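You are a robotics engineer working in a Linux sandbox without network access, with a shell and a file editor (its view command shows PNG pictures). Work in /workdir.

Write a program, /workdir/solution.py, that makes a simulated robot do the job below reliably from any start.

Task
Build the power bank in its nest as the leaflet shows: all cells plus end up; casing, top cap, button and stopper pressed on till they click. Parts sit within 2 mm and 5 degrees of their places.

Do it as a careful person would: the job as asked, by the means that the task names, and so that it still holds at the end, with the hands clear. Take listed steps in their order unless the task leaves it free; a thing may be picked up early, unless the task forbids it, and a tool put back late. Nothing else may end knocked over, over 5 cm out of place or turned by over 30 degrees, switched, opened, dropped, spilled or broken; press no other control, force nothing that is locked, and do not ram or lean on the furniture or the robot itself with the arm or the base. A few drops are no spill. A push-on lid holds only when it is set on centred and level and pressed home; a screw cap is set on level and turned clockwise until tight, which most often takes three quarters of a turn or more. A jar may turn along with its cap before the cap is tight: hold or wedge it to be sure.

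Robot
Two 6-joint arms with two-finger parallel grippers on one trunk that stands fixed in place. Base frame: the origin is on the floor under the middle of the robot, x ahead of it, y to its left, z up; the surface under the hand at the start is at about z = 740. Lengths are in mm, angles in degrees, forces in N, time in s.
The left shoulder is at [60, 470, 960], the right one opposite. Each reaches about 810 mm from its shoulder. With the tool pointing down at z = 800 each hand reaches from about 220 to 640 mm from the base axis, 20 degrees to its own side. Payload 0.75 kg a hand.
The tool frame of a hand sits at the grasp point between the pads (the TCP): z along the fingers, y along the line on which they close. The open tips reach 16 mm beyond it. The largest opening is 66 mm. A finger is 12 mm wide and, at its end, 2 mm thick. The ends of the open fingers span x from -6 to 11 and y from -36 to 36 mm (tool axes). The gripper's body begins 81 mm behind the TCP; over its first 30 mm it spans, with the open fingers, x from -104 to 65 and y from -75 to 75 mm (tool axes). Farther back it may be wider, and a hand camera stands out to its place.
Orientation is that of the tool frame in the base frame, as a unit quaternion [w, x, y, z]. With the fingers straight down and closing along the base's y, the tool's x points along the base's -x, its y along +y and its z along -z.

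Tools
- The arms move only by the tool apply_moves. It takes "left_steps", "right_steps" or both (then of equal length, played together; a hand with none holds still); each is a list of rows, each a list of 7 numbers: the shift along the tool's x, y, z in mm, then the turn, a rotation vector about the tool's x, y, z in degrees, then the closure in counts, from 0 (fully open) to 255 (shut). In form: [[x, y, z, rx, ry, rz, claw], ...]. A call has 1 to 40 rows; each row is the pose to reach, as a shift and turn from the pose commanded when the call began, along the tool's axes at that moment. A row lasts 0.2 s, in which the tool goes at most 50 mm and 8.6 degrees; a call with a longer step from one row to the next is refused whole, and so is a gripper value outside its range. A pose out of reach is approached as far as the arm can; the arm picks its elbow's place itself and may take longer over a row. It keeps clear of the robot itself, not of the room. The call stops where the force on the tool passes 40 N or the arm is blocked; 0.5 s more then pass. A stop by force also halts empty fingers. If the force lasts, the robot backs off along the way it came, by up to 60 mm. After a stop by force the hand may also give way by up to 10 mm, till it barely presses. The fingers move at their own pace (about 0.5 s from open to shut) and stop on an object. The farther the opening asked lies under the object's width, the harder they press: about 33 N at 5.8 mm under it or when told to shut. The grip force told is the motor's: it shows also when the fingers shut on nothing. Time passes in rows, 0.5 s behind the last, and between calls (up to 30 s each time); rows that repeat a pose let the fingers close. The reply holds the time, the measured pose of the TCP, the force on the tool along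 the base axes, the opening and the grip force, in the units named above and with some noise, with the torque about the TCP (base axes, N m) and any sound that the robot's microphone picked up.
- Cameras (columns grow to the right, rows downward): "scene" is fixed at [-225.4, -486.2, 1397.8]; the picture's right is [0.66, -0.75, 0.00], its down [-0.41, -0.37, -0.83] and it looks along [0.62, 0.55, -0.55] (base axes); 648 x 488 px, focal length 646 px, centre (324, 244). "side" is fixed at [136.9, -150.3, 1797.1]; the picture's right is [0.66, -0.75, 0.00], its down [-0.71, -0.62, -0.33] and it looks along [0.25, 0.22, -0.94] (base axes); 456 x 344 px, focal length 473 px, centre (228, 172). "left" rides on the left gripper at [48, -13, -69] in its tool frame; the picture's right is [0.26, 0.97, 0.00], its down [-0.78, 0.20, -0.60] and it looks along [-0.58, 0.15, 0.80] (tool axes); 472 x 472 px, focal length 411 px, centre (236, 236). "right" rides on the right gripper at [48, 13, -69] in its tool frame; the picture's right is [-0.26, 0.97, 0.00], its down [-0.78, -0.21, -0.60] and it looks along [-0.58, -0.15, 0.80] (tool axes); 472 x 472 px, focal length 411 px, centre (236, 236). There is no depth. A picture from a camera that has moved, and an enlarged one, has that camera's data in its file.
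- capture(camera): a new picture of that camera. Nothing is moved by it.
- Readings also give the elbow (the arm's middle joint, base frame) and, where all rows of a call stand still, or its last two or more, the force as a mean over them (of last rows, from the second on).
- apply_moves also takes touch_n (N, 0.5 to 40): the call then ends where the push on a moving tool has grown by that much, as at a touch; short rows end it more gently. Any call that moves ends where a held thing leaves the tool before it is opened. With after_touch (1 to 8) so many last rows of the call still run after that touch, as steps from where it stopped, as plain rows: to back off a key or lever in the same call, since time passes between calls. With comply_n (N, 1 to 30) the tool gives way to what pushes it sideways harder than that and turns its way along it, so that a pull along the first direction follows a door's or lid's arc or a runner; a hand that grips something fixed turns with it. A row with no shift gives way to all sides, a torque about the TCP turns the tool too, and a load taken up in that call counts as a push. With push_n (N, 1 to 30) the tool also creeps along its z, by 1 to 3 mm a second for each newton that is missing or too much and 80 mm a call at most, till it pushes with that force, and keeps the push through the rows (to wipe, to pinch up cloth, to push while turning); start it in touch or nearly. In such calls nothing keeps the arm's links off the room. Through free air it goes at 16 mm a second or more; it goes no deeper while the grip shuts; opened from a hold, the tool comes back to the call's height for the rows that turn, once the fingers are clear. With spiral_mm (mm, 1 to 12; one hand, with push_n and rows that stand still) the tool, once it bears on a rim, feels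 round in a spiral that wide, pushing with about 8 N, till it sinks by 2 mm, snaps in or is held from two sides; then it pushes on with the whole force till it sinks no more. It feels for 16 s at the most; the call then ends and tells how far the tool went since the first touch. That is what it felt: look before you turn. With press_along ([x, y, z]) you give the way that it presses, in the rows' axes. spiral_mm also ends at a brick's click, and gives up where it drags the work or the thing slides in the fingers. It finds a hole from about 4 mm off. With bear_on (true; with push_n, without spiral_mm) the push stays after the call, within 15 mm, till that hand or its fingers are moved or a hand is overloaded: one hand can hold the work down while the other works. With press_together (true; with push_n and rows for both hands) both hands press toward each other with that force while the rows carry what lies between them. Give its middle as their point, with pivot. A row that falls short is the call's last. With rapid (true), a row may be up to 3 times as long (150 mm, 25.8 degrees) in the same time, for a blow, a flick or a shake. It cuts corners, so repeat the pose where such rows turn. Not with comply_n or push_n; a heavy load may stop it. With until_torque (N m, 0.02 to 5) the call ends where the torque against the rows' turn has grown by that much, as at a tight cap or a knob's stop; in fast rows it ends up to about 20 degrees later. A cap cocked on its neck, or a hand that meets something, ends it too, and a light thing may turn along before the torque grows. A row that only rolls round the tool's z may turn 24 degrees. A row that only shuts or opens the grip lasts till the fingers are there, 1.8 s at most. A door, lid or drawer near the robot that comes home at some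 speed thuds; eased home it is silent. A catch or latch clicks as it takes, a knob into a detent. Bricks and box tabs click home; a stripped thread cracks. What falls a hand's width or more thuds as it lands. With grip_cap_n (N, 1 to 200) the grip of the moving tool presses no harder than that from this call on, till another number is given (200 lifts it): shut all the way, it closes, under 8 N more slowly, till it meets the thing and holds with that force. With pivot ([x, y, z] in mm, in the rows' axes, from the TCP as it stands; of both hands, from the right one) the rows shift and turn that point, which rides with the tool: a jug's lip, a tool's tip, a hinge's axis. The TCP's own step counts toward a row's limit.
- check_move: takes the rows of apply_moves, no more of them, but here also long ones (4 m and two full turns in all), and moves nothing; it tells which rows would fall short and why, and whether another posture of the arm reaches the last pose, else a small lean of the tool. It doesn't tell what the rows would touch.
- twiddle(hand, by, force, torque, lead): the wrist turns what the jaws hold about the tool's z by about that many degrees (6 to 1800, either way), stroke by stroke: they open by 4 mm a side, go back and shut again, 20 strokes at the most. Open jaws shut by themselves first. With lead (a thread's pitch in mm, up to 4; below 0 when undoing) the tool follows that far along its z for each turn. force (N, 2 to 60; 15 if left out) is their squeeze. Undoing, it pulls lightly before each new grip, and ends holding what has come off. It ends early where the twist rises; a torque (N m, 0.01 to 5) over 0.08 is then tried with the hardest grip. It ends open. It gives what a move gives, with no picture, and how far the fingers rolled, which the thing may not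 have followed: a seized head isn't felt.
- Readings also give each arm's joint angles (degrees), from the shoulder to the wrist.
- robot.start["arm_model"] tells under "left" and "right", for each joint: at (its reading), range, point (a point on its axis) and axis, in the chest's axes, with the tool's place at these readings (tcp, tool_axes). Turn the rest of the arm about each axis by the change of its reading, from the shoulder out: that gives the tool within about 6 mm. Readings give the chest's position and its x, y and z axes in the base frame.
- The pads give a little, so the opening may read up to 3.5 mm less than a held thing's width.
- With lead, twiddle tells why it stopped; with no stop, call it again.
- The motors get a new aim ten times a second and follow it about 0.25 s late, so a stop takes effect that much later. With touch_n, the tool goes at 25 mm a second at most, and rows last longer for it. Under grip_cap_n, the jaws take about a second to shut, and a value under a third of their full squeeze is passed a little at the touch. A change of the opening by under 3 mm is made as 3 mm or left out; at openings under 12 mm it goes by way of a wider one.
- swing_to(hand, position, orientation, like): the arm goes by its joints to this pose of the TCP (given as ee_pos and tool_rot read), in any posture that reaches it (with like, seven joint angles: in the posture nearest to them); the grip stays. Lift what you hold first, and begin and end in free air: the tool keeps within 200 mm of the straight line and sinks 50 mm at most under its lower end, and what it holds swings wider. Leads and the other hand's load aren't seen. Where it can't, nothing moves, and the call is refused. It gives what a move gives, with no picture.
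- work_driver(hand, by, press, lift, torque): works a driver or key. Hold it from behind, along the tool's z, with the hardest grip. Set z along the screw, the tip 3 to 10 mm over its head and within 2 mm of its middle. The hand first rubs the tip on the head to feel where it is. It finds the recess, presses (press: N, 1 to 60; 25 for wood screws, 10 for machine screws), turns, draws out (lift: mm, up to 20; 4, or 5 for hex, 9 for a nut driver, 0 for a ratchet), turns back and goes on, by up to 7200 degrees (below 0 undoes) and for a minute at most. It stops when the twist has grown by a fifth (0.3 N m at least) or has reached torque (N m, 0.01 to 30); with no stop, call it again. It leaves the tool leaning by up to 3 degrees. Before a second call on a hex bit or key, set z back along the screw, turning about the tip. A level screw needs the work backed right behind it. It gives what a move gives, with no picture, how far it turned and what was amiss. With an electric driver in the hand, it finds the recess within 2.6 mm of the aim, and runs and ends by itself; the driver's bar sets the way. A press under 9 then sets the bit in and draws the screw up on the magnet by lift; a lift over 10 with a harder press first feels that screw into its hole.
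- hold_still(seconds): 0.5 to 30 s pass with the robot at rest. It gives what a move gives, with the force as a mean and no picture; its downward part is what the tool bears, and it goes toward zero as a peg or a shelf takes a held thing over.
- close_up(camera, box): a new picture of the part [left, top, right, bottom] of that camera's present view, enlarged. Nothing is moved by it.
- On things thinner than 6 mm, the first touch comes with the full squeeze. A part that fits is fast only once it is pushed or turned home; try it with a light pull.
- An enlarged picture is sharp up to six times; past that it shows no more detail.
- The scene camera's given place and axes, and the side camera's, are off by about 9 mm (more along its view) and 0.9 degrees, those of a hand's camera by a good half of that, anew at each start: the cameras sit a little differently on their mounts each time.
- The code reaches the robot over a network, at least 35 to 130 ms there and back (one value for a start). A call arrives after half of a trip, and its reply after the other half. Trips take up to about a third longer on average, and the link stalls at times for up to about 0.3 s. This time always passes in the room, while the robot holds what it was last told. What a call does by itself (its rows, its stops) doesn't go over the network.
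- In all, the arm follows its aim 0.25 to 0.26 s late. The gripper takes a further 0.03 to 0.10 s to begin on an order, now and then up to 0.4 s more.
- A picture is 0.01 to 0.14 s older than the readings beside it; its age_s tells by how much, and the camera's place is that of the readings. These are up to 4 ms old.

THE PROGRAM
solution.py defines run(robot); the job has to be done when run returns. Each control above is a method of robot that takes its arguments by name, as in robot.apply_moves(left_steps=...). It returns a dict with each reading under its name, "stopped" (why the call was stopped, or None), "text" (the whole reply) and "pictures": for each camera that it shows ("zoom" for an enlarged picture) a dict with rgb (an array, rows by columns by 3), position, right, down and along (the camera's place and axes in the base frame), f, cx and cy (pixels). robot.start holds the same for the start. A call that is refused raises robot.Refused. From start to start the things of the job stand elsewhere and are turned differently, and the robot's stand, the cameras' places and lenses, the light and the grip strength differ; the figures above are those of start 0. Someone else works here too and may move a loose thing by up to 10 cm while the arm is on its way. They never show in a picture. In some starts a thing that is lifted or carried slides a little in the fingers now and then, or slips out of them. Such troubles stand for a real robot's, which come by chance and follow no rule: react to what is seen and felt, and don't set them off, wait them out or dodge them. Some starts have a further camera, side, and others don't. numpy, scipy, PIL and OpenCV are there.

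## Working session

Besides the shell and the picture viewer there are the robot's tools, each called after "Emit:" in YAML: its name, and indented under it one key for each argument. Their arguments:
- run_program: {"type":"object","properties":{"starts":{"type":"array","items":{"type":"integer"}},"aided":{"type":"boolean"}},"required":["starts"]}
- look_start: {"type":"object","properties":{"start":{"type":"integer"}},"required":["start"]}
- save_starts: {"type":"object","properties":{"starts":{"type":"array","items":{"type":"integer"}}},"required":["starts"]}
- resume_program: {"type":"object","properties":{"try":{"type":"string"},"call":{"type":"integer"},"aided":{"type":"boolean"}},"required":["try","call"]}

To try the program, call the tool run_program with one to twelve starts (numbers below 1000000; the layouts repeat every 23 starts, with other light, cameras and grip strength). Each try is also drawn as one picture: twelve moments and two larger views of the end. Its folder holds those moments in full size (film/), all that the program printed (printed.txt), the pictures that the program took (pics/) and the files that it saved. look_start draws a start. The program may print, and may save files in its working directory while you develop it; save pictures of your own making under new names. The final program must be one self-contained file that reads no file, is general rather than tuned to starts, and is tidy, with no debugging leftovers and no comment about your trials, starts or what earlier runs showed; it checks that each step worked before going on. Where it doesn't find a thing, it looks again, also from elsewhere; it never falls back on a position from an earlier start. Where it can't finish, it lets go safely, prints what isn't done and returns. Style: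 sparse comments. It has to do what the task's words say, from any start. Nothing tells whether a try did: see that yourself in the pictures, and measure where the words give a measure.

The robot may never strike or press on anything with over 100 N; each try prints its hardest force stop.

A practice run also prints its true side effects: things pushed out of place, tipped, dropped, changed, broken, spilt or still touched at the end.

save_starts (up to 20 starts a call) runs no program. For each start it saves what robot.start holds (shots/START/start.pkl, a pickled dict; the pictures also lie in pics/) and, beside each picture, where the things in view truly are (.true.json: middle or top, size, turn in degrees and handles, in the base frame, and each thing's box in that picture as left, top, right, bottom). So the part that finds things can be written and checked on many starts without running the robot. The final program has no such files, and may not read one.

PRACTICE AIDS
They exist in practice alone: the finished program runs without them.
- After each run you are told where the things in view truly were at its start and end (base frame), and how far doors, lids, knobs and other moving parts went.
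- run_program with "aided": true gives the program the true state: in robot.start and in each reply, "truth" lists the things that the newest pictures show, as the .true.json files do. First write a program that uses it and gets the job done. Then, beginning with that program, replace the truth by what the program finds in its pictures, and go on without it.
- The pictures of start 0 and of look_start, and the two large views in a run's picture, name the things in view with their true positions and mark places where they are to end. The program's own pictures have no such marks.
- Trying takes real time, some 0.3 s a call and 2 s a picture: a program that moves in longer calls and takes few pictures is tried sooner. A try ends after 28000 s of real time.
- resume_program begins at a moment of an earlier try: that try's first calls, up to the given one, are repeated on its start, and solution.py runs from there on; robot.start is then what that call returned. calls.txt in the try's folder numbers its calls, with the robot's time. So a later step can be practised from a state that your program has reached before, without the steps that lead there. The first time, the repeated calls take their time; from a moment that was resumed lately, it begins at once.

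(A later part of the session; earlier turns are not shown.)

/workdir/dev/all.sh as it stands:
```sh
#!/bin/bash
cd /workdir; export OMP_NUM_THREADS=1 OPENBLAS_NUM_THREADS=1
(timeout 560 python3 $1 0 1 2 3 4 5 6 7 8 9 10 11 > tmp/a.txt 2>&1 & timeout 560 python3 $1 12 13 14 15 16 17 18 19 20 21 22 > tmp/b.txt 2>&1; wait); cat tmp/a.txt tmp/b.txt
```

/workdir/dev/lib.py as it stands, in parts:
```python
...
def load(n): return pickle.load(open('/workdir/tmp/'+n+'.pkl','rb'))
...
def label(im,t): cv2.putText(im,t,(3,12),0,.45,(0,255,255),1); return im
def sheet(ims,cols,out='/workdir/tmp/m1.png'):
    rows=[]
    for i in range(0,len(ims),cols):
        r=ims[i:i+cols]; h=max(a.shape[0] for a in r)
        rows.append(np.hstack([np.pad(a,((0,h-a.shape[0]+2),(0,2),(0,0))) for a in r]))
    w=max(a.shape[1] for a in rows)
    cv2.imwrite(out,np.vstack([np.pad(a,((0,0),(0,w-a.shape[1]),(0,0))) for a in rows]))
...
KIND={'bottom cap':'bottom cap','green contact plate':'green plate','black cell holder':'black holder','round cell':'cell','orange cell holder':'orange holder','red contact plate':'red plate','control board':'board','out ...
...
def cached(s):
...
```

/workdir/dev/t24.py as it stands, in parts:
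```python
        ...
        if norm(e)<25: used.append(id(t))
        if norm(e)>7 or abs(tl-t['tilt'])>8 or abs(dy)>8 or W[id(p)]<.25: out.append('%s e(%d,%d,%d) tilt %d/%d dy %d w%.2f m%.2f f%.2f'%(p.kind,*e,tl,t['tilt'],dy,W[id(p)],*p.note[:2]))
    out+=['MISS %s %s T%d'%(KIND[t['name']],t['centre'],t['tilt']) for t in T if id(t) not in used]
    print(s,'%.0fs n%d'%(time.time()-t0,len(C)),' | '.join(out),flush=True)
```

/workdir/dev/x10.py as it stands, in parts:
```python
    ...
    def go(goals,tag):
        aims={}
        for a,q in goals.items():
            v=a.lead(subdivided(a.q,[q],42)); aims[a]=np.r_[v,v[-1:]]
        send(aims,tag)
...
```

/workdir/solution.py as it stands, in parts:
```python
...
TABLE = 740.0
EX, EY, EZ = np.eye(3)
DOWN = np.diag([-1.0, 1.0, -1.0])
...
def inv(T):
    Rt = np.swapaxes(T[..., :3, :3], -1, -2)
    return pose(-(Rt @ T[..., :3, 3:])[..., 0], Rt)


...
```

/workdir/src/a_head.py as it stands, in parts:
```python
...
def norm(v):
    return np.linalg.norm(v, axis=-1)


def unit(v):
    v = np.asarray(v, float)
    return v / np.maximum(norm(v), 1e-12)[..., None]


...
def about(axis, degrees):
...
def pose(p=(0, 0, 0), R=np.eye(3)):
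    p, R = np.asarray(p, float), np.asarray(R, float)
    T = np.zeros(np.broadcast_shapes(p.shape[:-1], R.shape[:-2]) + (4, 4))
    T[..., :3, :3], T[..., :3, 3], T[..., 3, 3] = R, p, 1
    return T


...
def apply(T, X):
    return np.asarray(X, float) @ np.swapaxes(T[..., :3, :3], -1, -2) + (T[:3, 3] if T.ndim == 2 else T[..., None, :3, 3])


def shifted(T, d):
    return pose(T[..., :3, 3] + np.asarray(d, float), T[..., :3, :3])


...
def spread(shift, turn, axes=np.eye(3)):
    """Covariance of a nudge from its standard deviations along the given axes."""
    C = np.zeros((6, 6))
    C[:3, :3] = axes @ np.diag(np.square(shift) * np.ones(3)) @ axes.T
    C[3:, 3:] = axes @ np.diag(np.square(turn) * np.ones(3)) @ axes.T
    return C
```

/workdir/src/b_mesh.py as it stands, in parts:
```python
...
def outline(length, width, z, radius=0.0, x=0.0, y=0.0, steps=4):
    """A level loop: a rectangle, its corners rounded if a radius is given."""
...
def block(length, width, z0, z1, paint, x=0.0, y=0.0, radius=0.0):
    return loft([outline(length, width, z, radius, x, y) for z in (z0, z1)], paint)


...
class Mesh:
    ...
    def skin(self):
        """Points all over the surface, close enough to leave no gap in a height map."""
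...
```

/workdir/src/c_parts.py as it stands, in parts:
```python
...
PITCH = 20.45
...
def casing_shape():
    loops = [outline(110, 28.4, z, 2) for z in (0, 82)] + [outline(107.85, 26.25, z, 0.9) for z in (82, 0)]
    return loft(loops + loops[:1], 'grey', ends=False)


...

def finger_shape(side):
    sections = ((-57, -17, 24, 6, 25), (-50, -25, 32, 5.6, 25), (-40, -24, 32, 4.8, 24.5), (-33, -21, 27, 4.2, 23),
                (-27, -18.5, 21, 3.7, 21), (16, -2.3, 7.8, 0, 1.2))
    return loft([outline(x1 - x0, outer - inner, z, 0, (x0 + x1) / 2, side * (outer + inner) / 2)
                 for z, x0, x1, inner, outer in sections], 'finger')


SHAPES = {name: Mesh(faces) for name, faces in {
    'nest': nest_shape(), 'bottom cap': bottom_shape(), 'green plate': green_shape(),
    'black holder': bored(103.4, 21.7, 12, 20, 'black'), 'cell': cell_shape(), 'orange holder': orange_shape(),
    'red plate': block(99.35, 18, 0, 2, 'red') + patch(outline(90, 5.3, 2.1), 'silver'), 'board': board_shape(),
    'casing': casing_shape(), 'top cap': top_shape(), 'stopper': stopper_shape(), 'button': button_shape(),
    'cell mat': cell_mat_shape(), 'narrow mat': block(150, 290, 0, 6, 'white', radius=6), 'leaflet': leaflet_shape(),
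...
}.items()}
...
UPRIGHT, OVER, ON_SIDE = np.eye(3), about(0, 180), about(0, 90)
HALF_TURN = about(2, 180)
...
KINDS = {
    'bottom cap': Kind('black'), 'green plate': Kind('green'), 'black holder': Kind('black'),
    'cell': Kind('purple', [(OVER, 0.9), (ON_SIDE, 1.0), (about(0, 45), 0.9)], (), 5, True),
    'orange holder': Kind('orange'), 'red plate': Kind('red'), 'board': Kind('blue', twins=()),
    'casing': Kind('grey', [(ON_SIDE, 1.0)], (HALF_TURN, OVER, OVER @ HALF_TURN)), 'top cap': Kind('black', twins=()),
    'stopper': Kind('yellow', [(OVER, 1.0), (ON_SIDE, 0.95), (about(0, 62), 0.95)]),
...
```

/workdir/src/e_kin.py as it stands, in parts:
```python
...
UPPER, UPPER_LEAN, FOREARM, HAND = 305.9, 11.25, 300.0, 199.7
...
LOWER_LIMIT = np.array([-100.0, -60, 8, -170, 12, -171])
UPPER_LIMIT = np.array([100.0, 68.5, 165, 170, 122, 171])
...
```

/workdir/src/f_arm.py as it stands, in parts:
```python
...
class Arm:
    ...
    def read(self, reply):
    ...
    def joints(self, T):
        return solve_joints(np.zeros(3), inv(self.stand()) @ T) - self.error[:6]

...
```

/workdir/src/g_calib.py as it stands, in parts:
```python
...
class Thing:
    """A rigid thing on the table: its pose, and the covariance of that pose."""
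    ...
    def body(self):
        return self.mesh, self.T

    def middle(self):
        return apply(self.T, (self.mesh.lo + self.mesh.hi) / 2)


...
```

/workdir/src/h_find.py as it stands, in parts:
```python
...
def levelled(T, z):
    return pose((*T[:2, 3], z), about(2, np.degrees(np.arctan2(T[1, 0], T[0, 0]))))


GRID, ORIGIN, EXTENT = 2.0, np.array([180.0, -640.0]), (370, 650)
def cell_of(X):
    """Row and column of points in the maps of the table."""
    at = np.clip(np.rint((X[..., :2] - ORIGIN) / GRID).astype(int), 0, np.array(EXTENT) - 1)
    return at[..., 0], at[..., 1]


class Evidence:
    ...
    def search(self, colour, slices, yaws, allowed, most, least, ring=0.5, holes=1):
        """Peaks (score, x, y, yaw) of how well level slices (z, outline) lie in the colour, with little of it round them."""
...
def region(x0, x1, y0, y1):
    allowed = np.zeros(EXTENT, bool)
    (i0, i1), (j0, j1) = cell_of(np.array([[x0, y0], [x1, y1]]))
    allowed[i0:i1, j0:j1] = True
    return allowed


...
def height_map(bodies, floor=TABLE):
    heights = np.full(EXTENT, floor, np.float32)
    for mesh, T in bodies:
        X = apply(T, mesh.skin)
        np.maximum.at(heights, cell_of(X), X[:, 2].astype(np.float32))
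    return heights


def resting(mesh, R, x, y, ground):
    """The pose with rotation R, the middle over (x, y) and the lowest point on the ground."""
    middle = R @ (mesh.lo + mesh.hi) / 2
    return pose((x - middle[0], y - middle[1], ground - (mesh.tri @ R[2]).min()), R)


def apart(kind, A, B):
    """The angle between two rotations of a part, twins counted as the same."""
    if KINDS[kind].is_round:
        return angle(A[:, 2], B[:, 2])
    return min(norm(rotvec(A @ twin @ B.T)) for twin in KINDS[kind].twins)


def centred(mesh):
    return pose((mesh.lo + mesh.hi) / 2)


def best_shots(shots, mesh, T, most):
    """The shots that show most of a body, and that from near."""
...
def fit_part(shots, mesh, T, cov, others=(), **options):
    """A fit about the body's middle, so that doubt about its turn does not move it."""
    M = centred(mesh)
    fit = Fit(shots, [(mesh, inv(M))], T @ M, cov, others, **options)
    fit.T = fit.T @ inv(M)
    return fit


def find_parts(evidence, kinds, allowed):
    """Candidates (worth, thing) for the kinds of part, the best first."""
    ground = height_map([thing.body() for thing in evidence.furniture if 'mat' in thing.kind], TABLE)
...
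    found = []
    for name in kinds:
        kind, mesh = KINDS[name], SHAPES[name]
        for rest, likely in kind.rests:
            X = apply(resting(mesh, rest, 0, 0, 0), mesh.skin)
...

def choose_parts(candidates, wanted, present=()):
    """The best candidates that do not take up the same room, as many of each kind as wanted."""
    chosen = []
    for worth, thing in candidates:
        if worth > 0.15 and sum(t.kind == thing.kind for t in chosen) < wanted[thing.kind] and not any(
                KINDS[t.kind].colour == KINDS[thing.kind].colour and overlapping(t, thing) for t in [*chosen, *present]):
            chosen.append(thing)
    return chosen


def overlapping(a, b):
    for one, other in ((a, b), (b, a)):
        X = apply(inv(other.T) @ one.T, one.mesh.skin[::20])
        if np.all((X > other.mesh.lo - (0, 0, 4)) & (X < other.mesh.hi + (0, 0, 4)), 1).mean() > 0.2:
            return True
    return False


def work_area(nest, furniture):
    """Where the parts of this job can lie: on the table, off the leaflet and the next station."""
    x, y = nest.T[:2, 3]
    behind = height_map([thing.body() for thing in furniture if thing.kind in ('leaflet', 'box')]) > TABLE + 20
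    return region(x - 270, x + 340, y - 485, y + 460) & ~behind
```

View /workdir/tmp/m1.png

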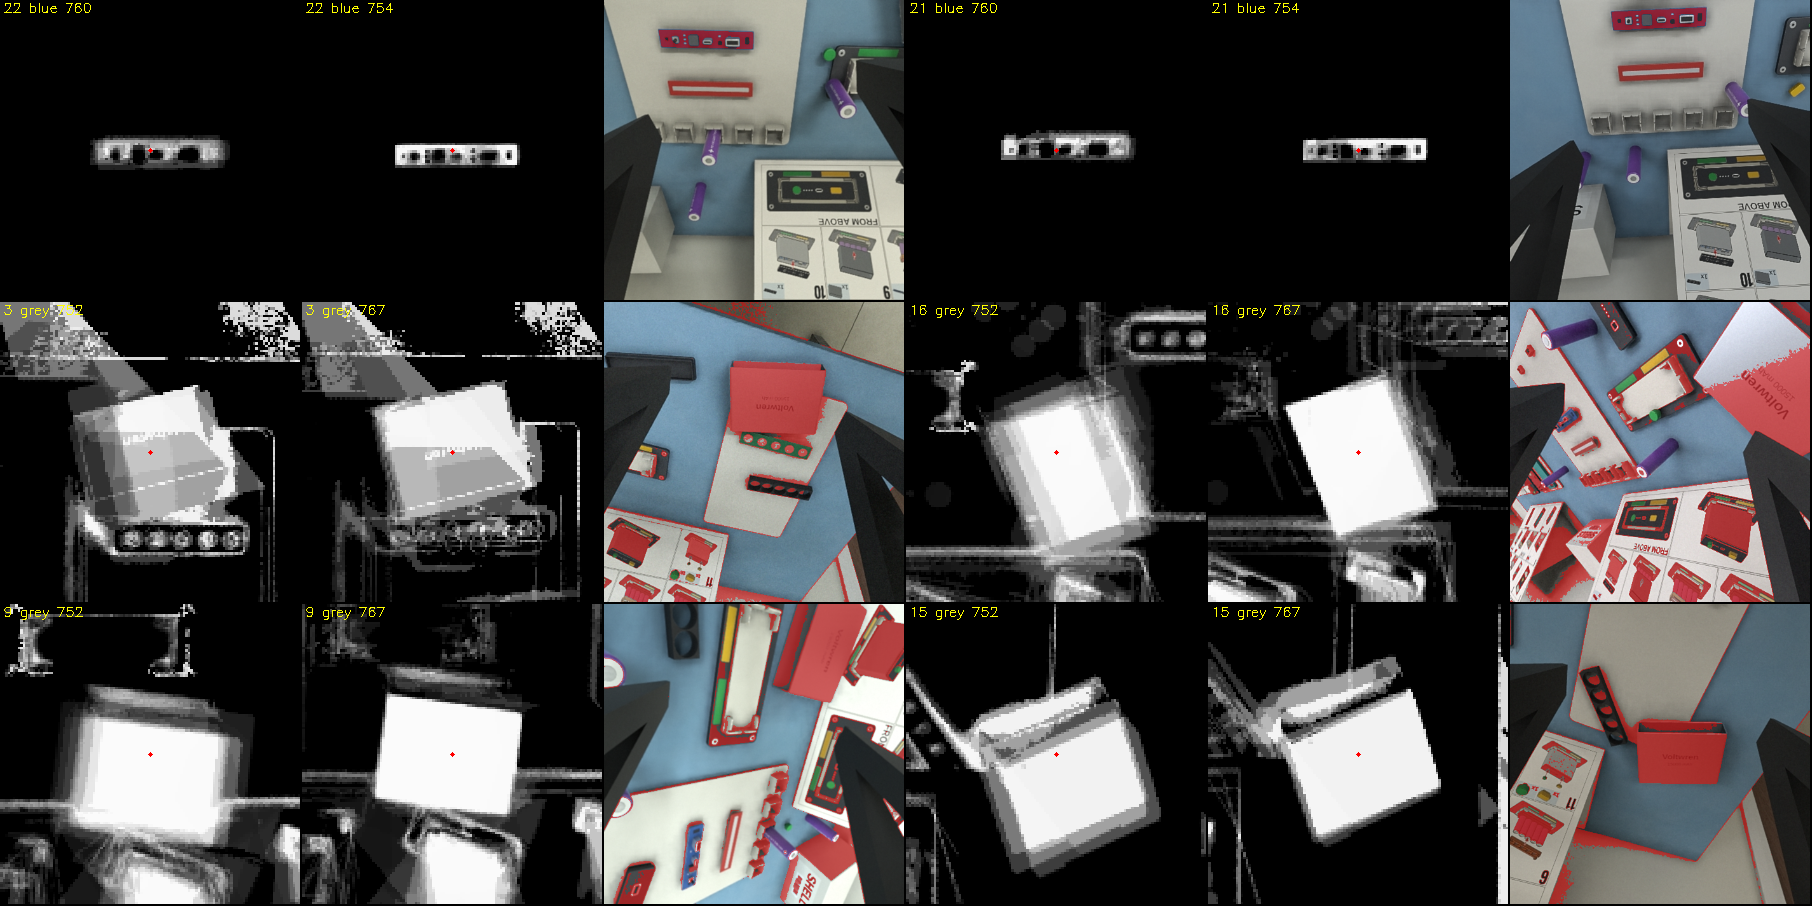

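```bash
cd /workdir; python3 - <<'E'
s=open('/workdir/src/c_parts.py').read()
s=s.replace("[outline(110, 28.4, z, 2) for z in (0, 82)] + [outline(107.85, 26.25, z, 0.9) for z in (82, 0)]","[outline(110, 28.4, z, 2, steps=2) for z in (0, 82)] + [outline(107.85, 26.25, z, 0.9, steps=2) for z in (82, 0)]")
open('/workdir/src/c_parts.py','w').write(s)
s=open('/workdir/src/h_find.py').read()
a=s.index("def find_parts"); b=s.index("def choose_parts")
s=s[:a]+'''def slices_of(mesh, rest, floor):
    """Level outlines of a resting part: its top face, or two cuts through a tall one."""
    X = apply(resting(mesh, rest, 500, 0, floor), mesh.skin)
    heights = height_map([(mesh, resting(mesh, rest, 500, 0, floor))], 0)
    tall = X[:, 2].max() - floor
    cuts = [(floor + tall * k, tall / 8) for k in (0.3, 0.85)] if tall > 35 else [(np.median(heights[heights > 0]), 99)]
    return [(z, cv2.convexHull((X[np.abs(X[:, 2] - z) < reach, :2] - (500, 0)).astype(np.float32))[:, 0]) for z, reach in cuts]


def find_parts(evidence, kinds, allowed):
    """Candidates (worth, thing) for the kinds of part, the best first."""
    ground = np.minimum(height_map([thing.body() for thing in evidence.furniture]), TABLE + 6)
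    hiding = [thing.body() for thing in evidence.furniture if thing.kind in ('nest', 'cell mat')]
    found = []
    for name in kinds:
        kind, mesh = KINDS[name], SHAPES[name]
        is_long, riser = mesh.hi[0] > 45, 7 * (name in ('green plate', 'red plate', 'board'))
        for rest, likely in kind.rests:
            slices = slices_of(mesh, rest, TABLE + (13 if riser else 2))
            yaws = np.arange(0, 360 if 0.1 < abs(rest[2, 2]) < 0.9 else 180, 30 if max(mesh.hi) < 20 else 7.5)
            if apart(name, rest, about(2, 90) @ rest) < 1:
                yaws = [0]
            for match, x, y, yaw in evidence.search(kind.colour, slices, yaws, allowed, kind.count + 5, 0.3,
                                                    holes=7 if is_long and name != 'casing' else 1):
                R = about(2, yaw) @ rest
                cov = spread((4, 2.5, 3), (7, 3, 3), about(2, yaw)) if is_long else spread(2.5, 7)
                for R in [R, HALF_TURN @ R][:1 + (apart(name, R, HALF_TURN @ R) > 179)]:
                    floor = np.median(ground[cell_of(apply(resting(mesh, R, x, y, 0), mesh.skin[::50]))])
                    T = resting(mesh, R, x, y, floor + max(riser, 1))
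                    fit = fit_part(best_shots(evidence.shots, mesh, T, 4), mesh, T, cov, hiding, count=120, rounds=5)
                    found.append((likely * fit.score * match, Thing(name, fit.T)))
                    found[-1][1].note = match, fit.score, fit.points
    return sorted(found, key=lambda f: -f[0])


'''+s[b:]
s=s.replace("worth > 0.15","worth > 0.13")
open('/workdir/src/h_find.py','w').write(s)
s=open('/workdir/dev/t24.py').read()
s=s.replace("W[id(p)]<.25","W[id(p)]<.22")
s=s.replace("    print(s,'%.0fs","    X=[(w,t) for w,t in C if w>.13 and not any(KINDS[p.kind].colour==KINDS[t.kind].colour and overlapping(p,t) for p in P)]\n    out+=['extra %s %d,%d w%.2f'%(t.kind,*t.middle()[:2],w) for w,t in X[:2]]\n    print(s,'%.0fs")
open('/workdir/dev/t24.py','w').write(s)
E
dev/all.sh dev/t24.py
```

```text
0 10s n130 casing e(6,-2,0) tilt 93/93 dy 0 w0.51 m0.86 f0.59 | stopper e(-2,0,1) tilt 179/0 dy -1 w0.34 m0.76 f0.44 | extra bottom cap 194,90 w0.15
1 10s n126 
2 10s n122 stopper e(0,0,4) tilt 178/0 dy 0 w0.45 m0.85 f0.52
3 9s n126 extra top cap 231,-152 w0.20 | extra top cap 234,-152 w0.19
4 9s n130 extra cell 315,-278 w0.22 | extra cell 668,-177 w0.18
5 10s n132 button e(0,0,1) tilt 167/90 dy 0 w0.23 m0.70 f0.34
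6 9s n123 
7 10s n133 button e(0,0,4) tilt 176/0 dy 0 w0.42 m0.84 f0.50
8 9s n126 extra top cap 234,88 w0.17 | extra top cap 234,88 w0.17
9 9s n129 extra cell 726,-278 w0.21
10 9s n127 button e(0,0,4) tilt 179/0 dy 0 w0.46 m0.84 f0.55 | casing e(-1,0,0) tilt 93/85 dy 1 w0.35 m0.90 f0.39 | extra top cap 237,-5 w0.14 | extra top cap 237,-5 w0.14
11 9s n121 stopper e(0,1,4) tilt 178/0 dy -1 w0.40 m0.78 f0.52
12 9s n118 button e(0,0,3) tilt 177/0 dy 0 w0.38 m0.74 f0.51
13 9s n134 extra top cap 213,-23 w0.17 | extra bottom cap 212,-22 w0.16
14 10s n127 extra top cap 240,52 w0.18 | extra top cap 236,82 w0.15
15 9s n124 button e(0,0,2) tilt 48/0 dy 0 w0.36 m0.79 f0.48 | extra black holder 245,-11 w0.17 | extra top cap 554,474 w0.16
16 9s n127 
17 9s n130 stopper e(-1,0,0) tilt 4/59 dy 4 w0.30 m0.69 f0.43
18 10s n136 button e(0,0,4) tilt 179/0 dy 0 w0.44 m0.82 f0.54 | bottom cap e(1,0,0) tilt 5/16 dy 0 w0.29 m0.88 f0.33 | extra top cap 239,-59 w0.15 | extra top cap 239,-58 w0.14
19 10s n128 button e(0,0,4) tilt 177/0 dy 0 w0.40 m0.83 f0.49
20 9s n131 stopper e(0,1,4) tilt 177/0 dy 0 w0.44 m0.82 f0.53
21 9s n129 
22 8s n119 button e(0,0,3) tilt 177/0 dy 0 w0.43 m0.83 f0.52 | extra top cap 238,-142 w0.21 | extra top cap 238,-137 w0.19
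```

```bash
cd /workdir
python3 - <<'E'
s=open('/workdir/src/c_parts.py').read()
s=s.replace("""    'box': block(154, 110, 0, 95, 'white', 0, 45),""","""    'box': block(154, 110, 0, 95, 'white', 0, 45), 'riser': block(84, 8, -7, -0.5, 'white'),""")
open('/workdir/src/c_parts.py','w').write(s)
E
cat > src/i_plan.py <<'E'


# ---------------------------------------------------------------- grasps and room for the hand

REACH = 596.0
TIP = np.array([2.75, 0.0, 16.0])


def box_points(x, y, z, pitch):
    axes = [np.linspace(lo, hi, int(np.ceil((hi - lo) / pitch)) + 1) for lo, hi in (x, y, z)]
    X = np.array(list(itertools.product(*axes)))
    return X[((X == X.min(0)) | (X == X.max(0))).any(1)]


def finger_points(depths, pitch):
    points = []
    for z in depths:
        x0, x1, inner, outer = (np.interp(z, FINGER_SECTIONS[:, 0], column) for column in FINGER_SECTIONS.T[1:])
        points += [box_points((x0, x1), side, (z, z), pitch) for side in ((inner, outer), (-outer - 1e-3, -inner - 1e-3))]
    return np.concatenate(points)


FINGER_ENDS, FINGER_ROOTS = finger_points((16, 11, 5, -2, -10, -19), 7), finger_points((-30, -44, -57), 20)
HAND_BODY = np.concatenate([box_points(*box, 22) for box in (
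    ((-22, 35), (-78, 78), (-97, -68)), ((45, 69), (-27, 27), (-89, -67)), ((-112, -55), (-25, 25), (-141, -99)),
    ((-33, 33), (-33, 33), (-210, -120)))])


def opened(points, opening):
    return points + np.sign(points[:, 1:2] + 1e-6) * EY * opening / 2


def disc(radius):
    return cv2.getStructuringElement(cv2.MORPH_ELLIPSE, (2 * radius + 1,) * 2)


class Room:
    """Height maps of what the hand has to keep off: a tight one for the fingertips, a wide one for the rest."""

    def __init__(self, heights, for_tips=None):
        self.tight = cv2.dilate(heights if for_tips is None else for_tips, disc(1))
        self.wide = cv2.dilate(heights, disc(5))

    @staticmethod
    def over(heights, T, points):
        X = apply(T.astype(np.float32), points.astype(np.float32))
        return (X[..., 2] - heights[cell_of(X)]).min(-1)

    def for_tips(self, T, opening):
        return self.over(self.tight, T, opened(FINGER_ENDS, opening))

    def for_hand(self, T, opening):
        return self.over(self.wide, T, np.r_[opened(FINGER_ROOTS, opening), HAND_BODY])


def strain(q):
    """A cost for joint angles near the arm's limits; infinite beyond them."""
    reach = np.sqrt(UPPER ** 2 + FOREARM ** 2 + 2 * UPPER * FOREARM * np.cos(np.radians(q[..., 2] - UPPER_LEAN)))
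    spare = np.minimum(q - LOWER_LIMIT, UPPER_LIMIT - q)[..., [0, 1, 3, 4, 5]].min(-1)
    cost = (np.maximum(reach - 560, 0) / 36) ** 2 + (np.maximum(20 - spare, 0) / 15) ** 2 + (q[..., 3] / 90) ** 2
    return np.where((reach < REACH) & (spare > 4) & (q[..., 2] < UPPER_LIMIT[2] - 8), cost, np.inf)


class Grasp:
    """The tool's pose T in the part's frame, the width between the fingers, and how little this grasp is liked."""

    def __init__(self, point, R, bite, width, cost, last=True):
        self.T, self.width, self.cost, self.last = pose(point - R @ (TIP - bite * EZ), R), width, cost, last


# The tool points down and closes along y; a lean about y brings the camera over the part if it is positive.
FACINGS = (DOWN, HALF_TURN @ DOWN)
LEANS = np.arange(-45, 46, 5.0)
# For the long parts: the width, and how far over the underside the fingertips end, in order of liking.
HOLDS = {'bottom cap': (25, (4.5, 6.5)), 'green plate': (21.7, (-2, -3.5, 0.4)), 'black holder': (21.7, (4, 6.5)),
         'orange holder': (21.7, (2.5, 5)), 'red plate': (18, (-2.5, -4, 0.4)), 'board': (18.3, (-3, -4.5, 0.4)),
         'top cap': (29, (3.5, 5.2)), 'casing': (28.4, (64,))}


@functools.cache
def grasps_of(kind):
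    grasps = []
    if kind in HOLDS:
        width, feet = HOLDS[kind]
        for facing, lean, along, (rank, foot) in itertools.product(FACINGS, LEANS, (0, -12, 12, -26, 26), enumerate(feet)):
            point = np.array([along, 0, foot + 5 * abs(np.sin(np.radians(lean)))])
            cost = 0.5 * ((lean - 15) / 35) ** 2 + (along / 22) ** 2 + 0.6 * rank
            grasps.append(Grasp(point, facing @ about(1, lean), 0, width, cost))
    if kind == 'casing':
        # A lying casing is pinched by a short wall, with one finger in its mouth.
        for end, side, facing, (slope, bite) in itertools.product(
                (UPRIGHT, OVER), (-1, 1), FACINGS, ((40, 5.0), (44, 4.2), (49, 3.4), (55, 2.6))):
            for way in (-1, 1):
                R = end @ about(0, way * slope) @ about(2, 90) @ facing
                point = (0, 0, 41) + end @ (54.5 * side, 7.0 * way, 41 - bite)
                grasps.append(Grasp(point, R, 0, 1.1, (5 - bite) / 2, last=False))
    if kind == 'cell':
        for lean, (height, cost) in itertools.product(np.arange(-135, 136, 7.5), ((48, 0), (54, 0.2), (38, 0.5), (16, 1))):
            grasps.append(Grasp(height * EZ, DOWN @ about(1, lean), 3.5, 18, cost + 0.3 * ((lean - 10) / 45) ** 2 * (abs(lean) < 60)))
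    if kind in ('button', 'stopper'):
        ways = [(0, 12.8)] if kind == 'button' else [(0, 10.1), (90, 17.1)]
        for (turn, width), lean, bite in itertools.product(ways, np.arange(-180, 180, 7.5), (2.0, 0.3, -1.2)):
            cost = 0.3 * min(((lean - 10) / 45) ** 2, 1.5) + 0.5 * (2 - bite)
            grasps.append(Grasp(8.6 * EZ, about(2, turn) @ DOWN @ about(1, lean), bite, width, cost))
    return grasps


def twins_of(kind, T):
    """The poses in which a part looks as it does at T and stands the same way up."""
    if not KINDS[kind].is_round:
        return [T @ pose(R=twin) for twin in KINDS[kind].twins if twin[2, 2] > 0 and (kind != 'casing' or twin is UPRIGHT)]
    if abs(T[2, 2]) > 0.95:
        return list(T @ pose(R=about(2, np.arange(0, 360, 15))))
    level = unit(np.cross(EZ, T[:3, 2]))
    return [pose(T[:3, 3], np.c_[np.cross(y, T[:3, 2]), y, T[:3, 2]]) for y in (level, -level)]


GAPES = (14, 7)


def rate_grasps(arm, grasps, poses, room):
    """The cost of each grasp at each pose of the part, and how far the fingers may open there."""
    T = np.array(poses)[:, None] @ np.array([grasp.T for grasp in grasps])
    cost = np.array([grasp.cost / 2 for grasp in grasps]) + 8 * T[..., 2, 1] ** 2
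    widths = np.broadcast_to([grasp.width for grasp in grasps], cost.shape)
    gape = np.zeros(cost.shape)
    cost[(T[..., 2, 2] > -0.45) | (np.abs(T[..., 2, 1]) > 0.45)] = np.inf
    live = np.isfinite(cost)
    cost[live] += strain(arm.joints(T[live]))
    for width in np.unique(widths):
        live = np.isfinite(cost) & (widths == width)
        at = T[live]
        back = shifted(at, -22 * at[:, :3, 2])
        hand = np.minimum(room.for_hand(at, width + GAPES[0]), room.for_hand(back, width + GAPES[0]))
        extra = np.where((hand > 4) & np.isfinite(strain(arm.joints(back))), np.maximum(14 - hand, 0) / 10, np.inf)
        most = np.zeros(len(at))
        free = np.isfinite(extra)
        free[free] = room.for_tips(at[free], width + 2) > 0.3
        for wide in GAPES[::-1]:
            free[free] = np.minimum(room.for_tips(at[free], width + wide), room.for_tips(back[free], width + wide)) > 0.3
            most[free] = wide
        cost[live] += extra + np.select([most == GAPES[0], most > 0], [0, 0.8], np.inf)
        gape[live] = most
    return cost, gape


class Station:
    """A place where a part is or could be put, given by equivalent poses, with the best of them for each arm and grasp."""

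    def __init__(self, poses, toll=0.0):
        self.poses, self.toll = poses, toll * np.ones(len(poses))

    def hold(self, choice):
        return self.poses[self.pick[choice]], self.gape[choice]


def rate_stations(arms, grasps, stations, room):
    poses = [T for station in stations for T in station.poses]
    cost, gape = (np.concatenate(x, 1) for x in zip(*(rate_grasps(arm, grasps, poses, room) for arm in arms)))
    first = 0
    for station in stations:
        own = cost[first:first + len(station.poses)] + station.toll[:, None]
        station.cost, station.pick = own.min(0), own.argmin(0)
        station.gape = gape[first + station.pick, np.arange(cost.shape[1])]
        first += len(station.poses)


TRANSFER = 2.5


def cheapest_route(start, between, goal, most=4):
    """The cost and the legs (from, to, choice of arm and grasp) of the best way to the goal."""
    stations = [start, *between, goal]
    cost = np.array([station.cost for station in stations])
    total, routes = np.r_[0, np.full(len(stations) - 1, np.inf)], [[] for _ in stations]
    for _ in range(most):
        holding = total[:-1, None] + cost[:-1]
        arriving = holding.min(0) + cost + TRANSFER
        before = list(routes)
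        for k in np.flatnonzero(arriving.min(1) < total - 1e-6):
            choice = arriving[k].argmin()
            source = holding[:, choice].argmin()
            total[k], routes[k] = arriving[k, choice], before[source] + [(stations[source], stations[k], choice)]
    return total[-1], routes[-1]


def free_spots(heights, area, radius, near, most=8):
    """Points (x, y, z) with level ground for that radius all round, the nearest first."""
    kernel = disc(int(radius / GRID))
    level = (cv2.dilate(heights, kernel) - cv2.erode(heights, kernel) < 0.5) & (heights < TABLE + 7)
    level &= cv2.erode(area.astype(np.uint8), kernel) > 0
    cells = np.argwhere(level[::4, ::4]) * 4
    X = np.c_[ORIGIN + GRID * cells, heights[tuple(cells.T)]]
    spots = []
    while len(X) and len(spots) < most:
        spots.append(X[np.argmin(norm(X[:, :2] - near))])
        X = X[norm(X - spots[-1]) > 45 + 12 * len(spots)]
    return spots


def stations_at(kind, spots):
    mesh, stations = SHAPES[kind], []
    rests = [UPRIGHT] + {'casing': [about(0, -90)], 'cell': [ON_SIDE], 'button': [ON_SIDE], 'stopper': [ON_SIDE]}.get(kind, [])
    for spot, rest in itertools.product(spots, rests):
        period = 360 if rest is not UPRIGHT or kind == 'casing' else 1 if KINDS[kind].is_round else 360 // len(KINDS[kind].twins)
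        toll = 1.0 * (rest is UPRIGHT and kind in ('button', 'stopper')) + 0.5 * (rest is not UPRIGHT)
        for yaw in range(0, period, 15):
            stations.append(Station(twins_of(kind, resting(mesh, about(2, yaw) @ rest, *spot)), toll))
    return stations
E
python3 - <<'E'
s=open('/workdir/src/c_parts.py').read()
s=s.replace('''def finger_shape(side):
    sections = ((-57, -17, 24, 6, 25), (-50, -25, 32, 5.6, 25), (-40, -24, 32, 4.8, 24.5), (-33, -21, 27, 4.2, 23),
                (-27, -18.5, 21, 3.7, 21), (16, -2.3, 7.8, 0, 1.2))
''','''# Cuts through a finger in the tool frame: z, the span in x, and its inner and outer face from the pad.
FINGER_SECTIONS = np.array([(-57, -17, 24, 6, 25), (-50, -25, 32, 5.6, 25), (-40, -24, 32, 4.8, 24.5),
                            (-33, -21, 27, 4.2, 23), (-27, -18.5, 21, 3.7, 21), (16, -2.3, 7.8, 0, 1.2)])


def finger_shape(side):
''').replace("in sections], 'finger')","in FINGER_SECTIONS], 'finger')")
open('/workdir/src/c_parts.py','w').write(s)
E
cat > dev/t27.py <<'E'
exec(open('/workdir/dev/lib.py').read())
SEAT=[('bottom cap',(0,0,0)),('green plate',(0,0,13)),('black holder',(0,0,6)),*[('cell',(k*PITCH,0,5.6)) for k in range(-2,3)],('orange holder',(0,0,62.6)),('red plate',(0,0,75)),('board',(0,0,76)),('casing',(0,0,3.5)),('top cap',(0,0,81)),('stopper',(-28,0,87)),('button',(32,0,87))]
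for s in map(int,sys.argv[1:]):
    A,S,T,nest=cached(s); t0=time.time()
    D=[Thing(k,X) for k,X in pickle.load(open('/workdir/tmp/det%d.pkl'%s,'rb'))]
    F=[d for d in D if d.kind not in KINDS]; L=[d for d in D if d.kind in KINDS]; B=[]
    for p in L:
        t=min([t for t in T if KIND.get(t['name'])==p.kind],key=lambda t:norm(p.middle()-t['centre']))
        if p.kind in('button','stopper'): p.T=resting(p.mesh,about(2,t['yaw'])@about(0,t['tilt']),*p.middle()[:2],t['foot_top_z'][0])
        if p.kind=='casing':
            p.T=max((p.T@centred(p.mesh)@pose(R=R)@inv(centred(p.mesh)) for R in KINDS['casing'].twins),key=lambda X:-X[2,1]+X[2,2]+about(2,t['yaw'])[:,0]@X[:3,0])
        if p.kind in('green plate','red plate','board'): p.T=levelled(p.T,753); F.append(Thing('riser',p.T))
    H0=height_map([f.body() for f in F]); area=work_area(nest,F)&region(nest.T[0,3]-235,900,-700,nest.T[1,3]+430); out=[]
    for k,seat in SEAT:
        res=[]
        for p in [p for p in L if p.kind==k]:
            H=np.maximum(H0,height_map([x.body() for x in L if x is not p])); HB=np.maximum(H,height_map([x.body() for x in B])); room=Room(HB,HB if k=='cell' else H)
            G=grasps_of(k); st=Station(twins_of(k,p.T)); go=Station(twins_of(k,nest.T@pose(seat)))
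            rate_stations(A,G,[st,go],room); go.cost[~np.tile([g.last for g in G],2)]=np.inf
            c,r=cheapest_route(st,[],go)
            if c>6.5:
                sp=free_spots(HB,area,norm((p.mesh.hi-p.mesh.lo)[[0,2]])/2+6,(nest.T[0,3]-130,0)); mid=stations_at(k,sp)
                if mid: rate_stations(A,G,mid,room); c,r=cheapest_route(st,mid,go)
            res.append((c,r,p,np.isfinite(st.cost).sum(),np.isfinite(go.cost).sum()))
        c,r,p,n0,n1=min(res,key=lambda x:x[0]); G=grasps_of(k)
        def lean(ch,stn): X=stn.hold(ch)[0]@G[ch%len(G)].T; return np.degrees(np.arcsin(X[2,0]))
        out.append(k[:3]+':'+(''.join('%s%d'%('LR'[ch//len(G)],lean(ch,b)) for a,b,ch in r) if r else 'NONE(%d,%d)'%(n0,n1))+('!' if np.isfinite(c) and c-2.5*len(r)>3.2*len(r) else ''))
        L.remove(p); B.append(Thing(k,nest.T@pose(seat)))
    print(s,'%.0fs'%(time.time()-t0),' '.join(out),flush=True)
E
dev/all.sh dev/t27.py
```

```text
0 12s bot:L10 gre:L10 bla:L10 cel:L7 cel:L7 cel:R29 cel:R22 cel:R-59 ora:L15 red:R34 boa:R34 cas:L39L10 top:R14L10 sto:R37 but:L15
1 4s bot:L15 gre:L15 bla:L-15 cel:L7 cel:R44 cel:R44 cel:R37 cel:R29 ora:L10 red:R44 boa:R44 cas:L39L10 top:L25 sto:NONE(0,114) but:L14
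2 4s bot:L14 gre:L14 bla:L19 cel:L29 cel:R45 cel:R45 cel:R37 cel:R30 ora:L9 red:R45 boa:R45 cas:L49L9 top:L9 sto:NONE(0,114) but:R37
3 4s bot:L20 gre:L15 bla:L20 cel:L7 cel:R44 cel:R37 cel:R37 cel:R29 ora:L10 red:R44 boa:R39 cas:L39L15 top:R39 sto:R7L7 but:R29
4 8s bot:L14 gre:L14 bla:L14 cel:L14 cel:L-22 cel:R45 cel:R52 cel:R-45 ora:L9 red:R40 boa:R40 cas:L-46L39L9 top:R40 sto:R14L7 but:NONE(0,84)
5 3s bot:L19 gre:L14 bla:L14 cel:L44 cel:R52 cel:R45 cel:R37 cel:R37 ora:L9 red:R45 boa:R45 cas:L-49L39L14 top:R45 sto:L-52 but:R22R45
6 9s bot:L29 gre:L39 bla:L29 cel:L22 cel:R45 cel:R45 cel:R45 cel:L7R30 ora:L34 red:R45 boa:R45 cas:L49L34 top:R29L34 sto:L52 but:R29
7 15s bot:L10 gre:L10 bla:L10 cel:L7 cel:L30 cel:R45 cel:R37 cel:R-7R45 ora:L5 red:R40 boa:L-29 cas:NONE(0,169) top:R14L9 sto:NONE(0,114) but:L7
8 16s bot:L35 gre:L35 bla:L30 cel:R30 cel:R22 cel:R22 cel:R22R44 cel:NONE(0,50) ora:R19 red:R19 boa:R19 cas:L49R24 top:R24 sto:NONE(0,144) but:R15
9 3s bot:L34 gre:L34 bla:R25 cel:R30 cel:R22 cel:R22 cel:R15 cel:R30 ora:L29 red:R20 boa:R20 cas:NONE(0,124) top:R20 sto:R30 but:R22
10 4s bot:L14 gre:L14 bla:L14 cel:L29 cel:L44 cel:R45 cel:R37 cel:R37 ora:L9 red:R45 boa:R45 cas:L49L9 top:L-4 sto:NONE(0,106) but:L14
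11 6s bot:L19 gre:L19 bla:L14 cel:L14 cel:L29 cel:R45 cel:R37 cel:R30 ora:L14 red:R45 boa:R40 cas:NONE(0,115) top:R20L14 sto:L7 but:NONE(0,84)
12 17s bot:L29 gre:L24 bla:L19 cel:L15 cel:L29 cel:L-37 cel:R45 cel:R45 ora:L24 red:R20L24 boa:R20L24 cas:L39L24 top:R35L24 sto:L15 but:L22
13 4s bot:L30 gre:L35 bla:L25 cel:R29 cel:R22 cel:R22 cel:R22 cel:R37 ora:R19 red:R19 boa:R19 cas:L35 top:R10R19 sto:R29 but:R14
14 15s bot:R19 gre:L35 bla:L35 cel:L22 cel:R22 cel:R22 cel:R-7R-59 cel:R0R-59 ora:L35 red:R19 boa:R19 cas:R55R19 top:R14 sto:NONE(0,144) but:R30
15 20s bot:NONE(0,364) gre:L9 bla:L9 cel:L14 cel:L30 cel:R22L7 cel:R22L7 cel:L0L-59L7 ora:L9 red:R35L9 boa:L-29 cas:L-49L39L10 top:L19 sto:R-52L52 but:R-52
16 3s bot:L30 gre:L30 bla:L35 cel:L22 cel:R29 cel:R22 cel:R29 cel:R29 ora:L25 red:R24 boa:R19 cas:L39L35 top:L35 sto:L30 but:NONE(0,78)
17 16s bot:L14 gre:L9 bla:L9 cel:L7 cel:R14L7 cel:R52 cel:R45 cel:R45 ora:L9 red:R25L9 boa:L-34 cas:L44L9 top:L0 sto:R22L7 but:R-52R52
18 3s bot:L35 gre:L35 bla:L20 cel:L22 cel:R22 cel:R22 cel:R14 cel:R14 ora:R24 red:R24 boa:R24 cas:L-46L49R24 top:R24 sto:R29 but:NONE(0,78)
19 16s bot:L9 gre:L9 bla:L9 cel:L7 cel:L7 cel:L-22 cel:R45 cel:R45 ora:L29 red:R10L9 boa:L44! cas:L39L9 top:R14L9 sto:L37 but:L7
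20 8s bot:L39R35 gre:L10R35 bla:NONE(0,102) cel:L29 cel:R37 cel:R30 cel:R30 cel:R-60 ora:R30 red:R40 boa:R40 cas:L-46L44R40 top:R40 sto:R-44 but:R22
21 5s bot:L14 gre:L9 bla:L9 cel:L15 cel:L22 cel:L22 cel:R37 cel:R37 ora:L9 red:R45 boa:L-29 cas:L44L10 top:R45 sto:NONE(0,108) but:L7
22 2s bot:L15 gre:L15 bla:L15 cel:L14 cel:L30 cel:R44 cel:R37 cel:R37 ora:L5 red:R44 boa:R39 cas:L44L10 top:R39 sto:L15 but:R29
```

```bash
cd /workdir; cat >> dev/lib.py <<'E'
def layout(s):
    A,S,T,nest=cached(s)
    D=[Thing(k,X) for k,X in pickle.load(open('/workdir/tmp/det%d.pkl'%s,'rb'))]
    F=[d for d in D if d.kind not in KINDS]; L=[d for d in D if d.kind in KINDS]
    for p in L:
        t=min([t for t in T if KIND.get(t['name'])==p.kind],key=lambda t:norm(p.middle()-t['centre']))
        if p.kind in('button','stopper'): p.T=resting(p.mesh,about(2,t['yaw'])@about(0,t['tilt']),*p.middle()[:2],t['foot_top_z'][0])
        if p.kind=='casing':
            p.T=max((p.T@centred(p.mesh)@pose(R=R)@inv(centred(p.mesh)) for R in KINDS['casing'].twins),key=lambda X:-X[2,1]+X[2,2]+about(2,t['yaw'])[:,0]@X[:3,0])
        if p.kind in('green plate','red plate','board'): p.T=levelled(p.T,753); F.append(Thing('riser',p.T))
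    return A,S,T,nest,F,L
E
cat > dev/t28.py <<'E'
exec(open('/workdir/dev/lib.py').read())
ims=[]
for s,k,xy in ((1,'stopper',None),(2,'stopper',None),(4,'button',None),(7,'stopper',None),(8,'stopper',None),(10,'stopper',None),(18,'button',None),(21,'stopper',None),(7,'casing',None),(9,'casing',None),(11,'casing',None),(8,'cell',(732,-272)),(15,'bottom cap',None),(20,'black holder',None)):
    A,S,T,nest,F,L=layout(s); p=min([p for p in L if p.kind==k],key=lambda p:norm(p.middle()[:2]-(xy or 0)))
    G=grasps_of(k); out=[]
    for name,B in (('all',F+[x for x in L if x is not p]),('furn',F),('noleaf',[f for f in F if f.kind!='leaflet']),('none',[])):
        st=Station(twins_of(k,p.T)); rate_stations(A,G,[st],Room(height_map([x.body() for x in B]))); out.append('%s %d'%(name,np.isfinite(st.cost).sum()))
    print(s,k,p.middle().round(),(p.middle()-nest.T[:3,3]).round(),out)
    H=height_map([x.body() for x in F+L]); i,j=cell_of(p.middle()); m=np.pad(H,70,mode='edge')[i:i+140,j:j+140][::-1,::-1]
    im=cv2.resize(cv2.applyColorMap(np.clip(np.sqrt(m-740)*22,0,255).astype(np.uint8),cv2.COLORMAP_TURBO),(260,260),interpolation=0); ims.append(label(im,'%d %s'%(s,k)))
sheet(ims,7)
E
export OMP_NUM_THREADS=1 OPENBLAS_NUM_THREADS=1; timeout 500 python3 dev/t28.py
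```

```text
1 stopper [497.  59. 756.] [  8. -17.   6.] ['all 24', 'furn 24', 'noleaf 24', 'none 24']
2 stopper [547. 104. 746.] [61. 29. -4.] ['all 45', 'furn 53', 'noleaf 63', 'none 69']
4 button [552.  44. 746.] [ 64. -30.  -4.] ['all 27', 'furn 27', 'noleaf 27', 'none 36']
7 stopper [512.  37. 746.] [ 75. -90.  -4.] ['all 42', 'furn 48', 'noleaf 48', 'none 60']
8 stopper [580. -43. 746.] [ 91. -18.  -4.] ['all 0', 'furn 2', 'noleaf 2', 'none 4']
10 stopper [551. 110. 746.] [64. 27. -4.] ['all 9', 'furn 12', 'noleaf 12', 'none 12']
18 button [551. -59. 746.] [ 61. -35.  -4.] ['all 22', 'furn 25', 'noleaf 25', 'none 28']
21 stopper [489.  80. 746.] [ 51. -48.  -4.] ['all 30', 'furn 33', 'noleaf 33', 'none 35']
7 casing [522. 165. 754.] [85. 38.  4.] ['all 4', 'furn 10', 'noleaf 10', 'none 13']
9 casing [580.   8. 754.] [90. 36.  4.] ['all 9', 'furn 12', 'noleaf 12', 'none 13']
11 casing [671. 393. 755.] [180. 323.   5.] ['all 0', 'furn 0', 'noleaf 0', 'none 0']
8 cell [ 728. -272.  773.] [ 239. -247.   23.] ['all 0', 'furn 0', 'noleaf 20', 'none 29']
15 bottom cap [581. 153. 746.] [ 88. -23.  -4.] ['all 0', 'furn 0', 'noleaf 254', 'none 264']
20 black holder [631. -40. 746.] [ 87. -14.  -4.] ['all 0', 'furn 0', 'noleaf 0', 'none 0']
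```

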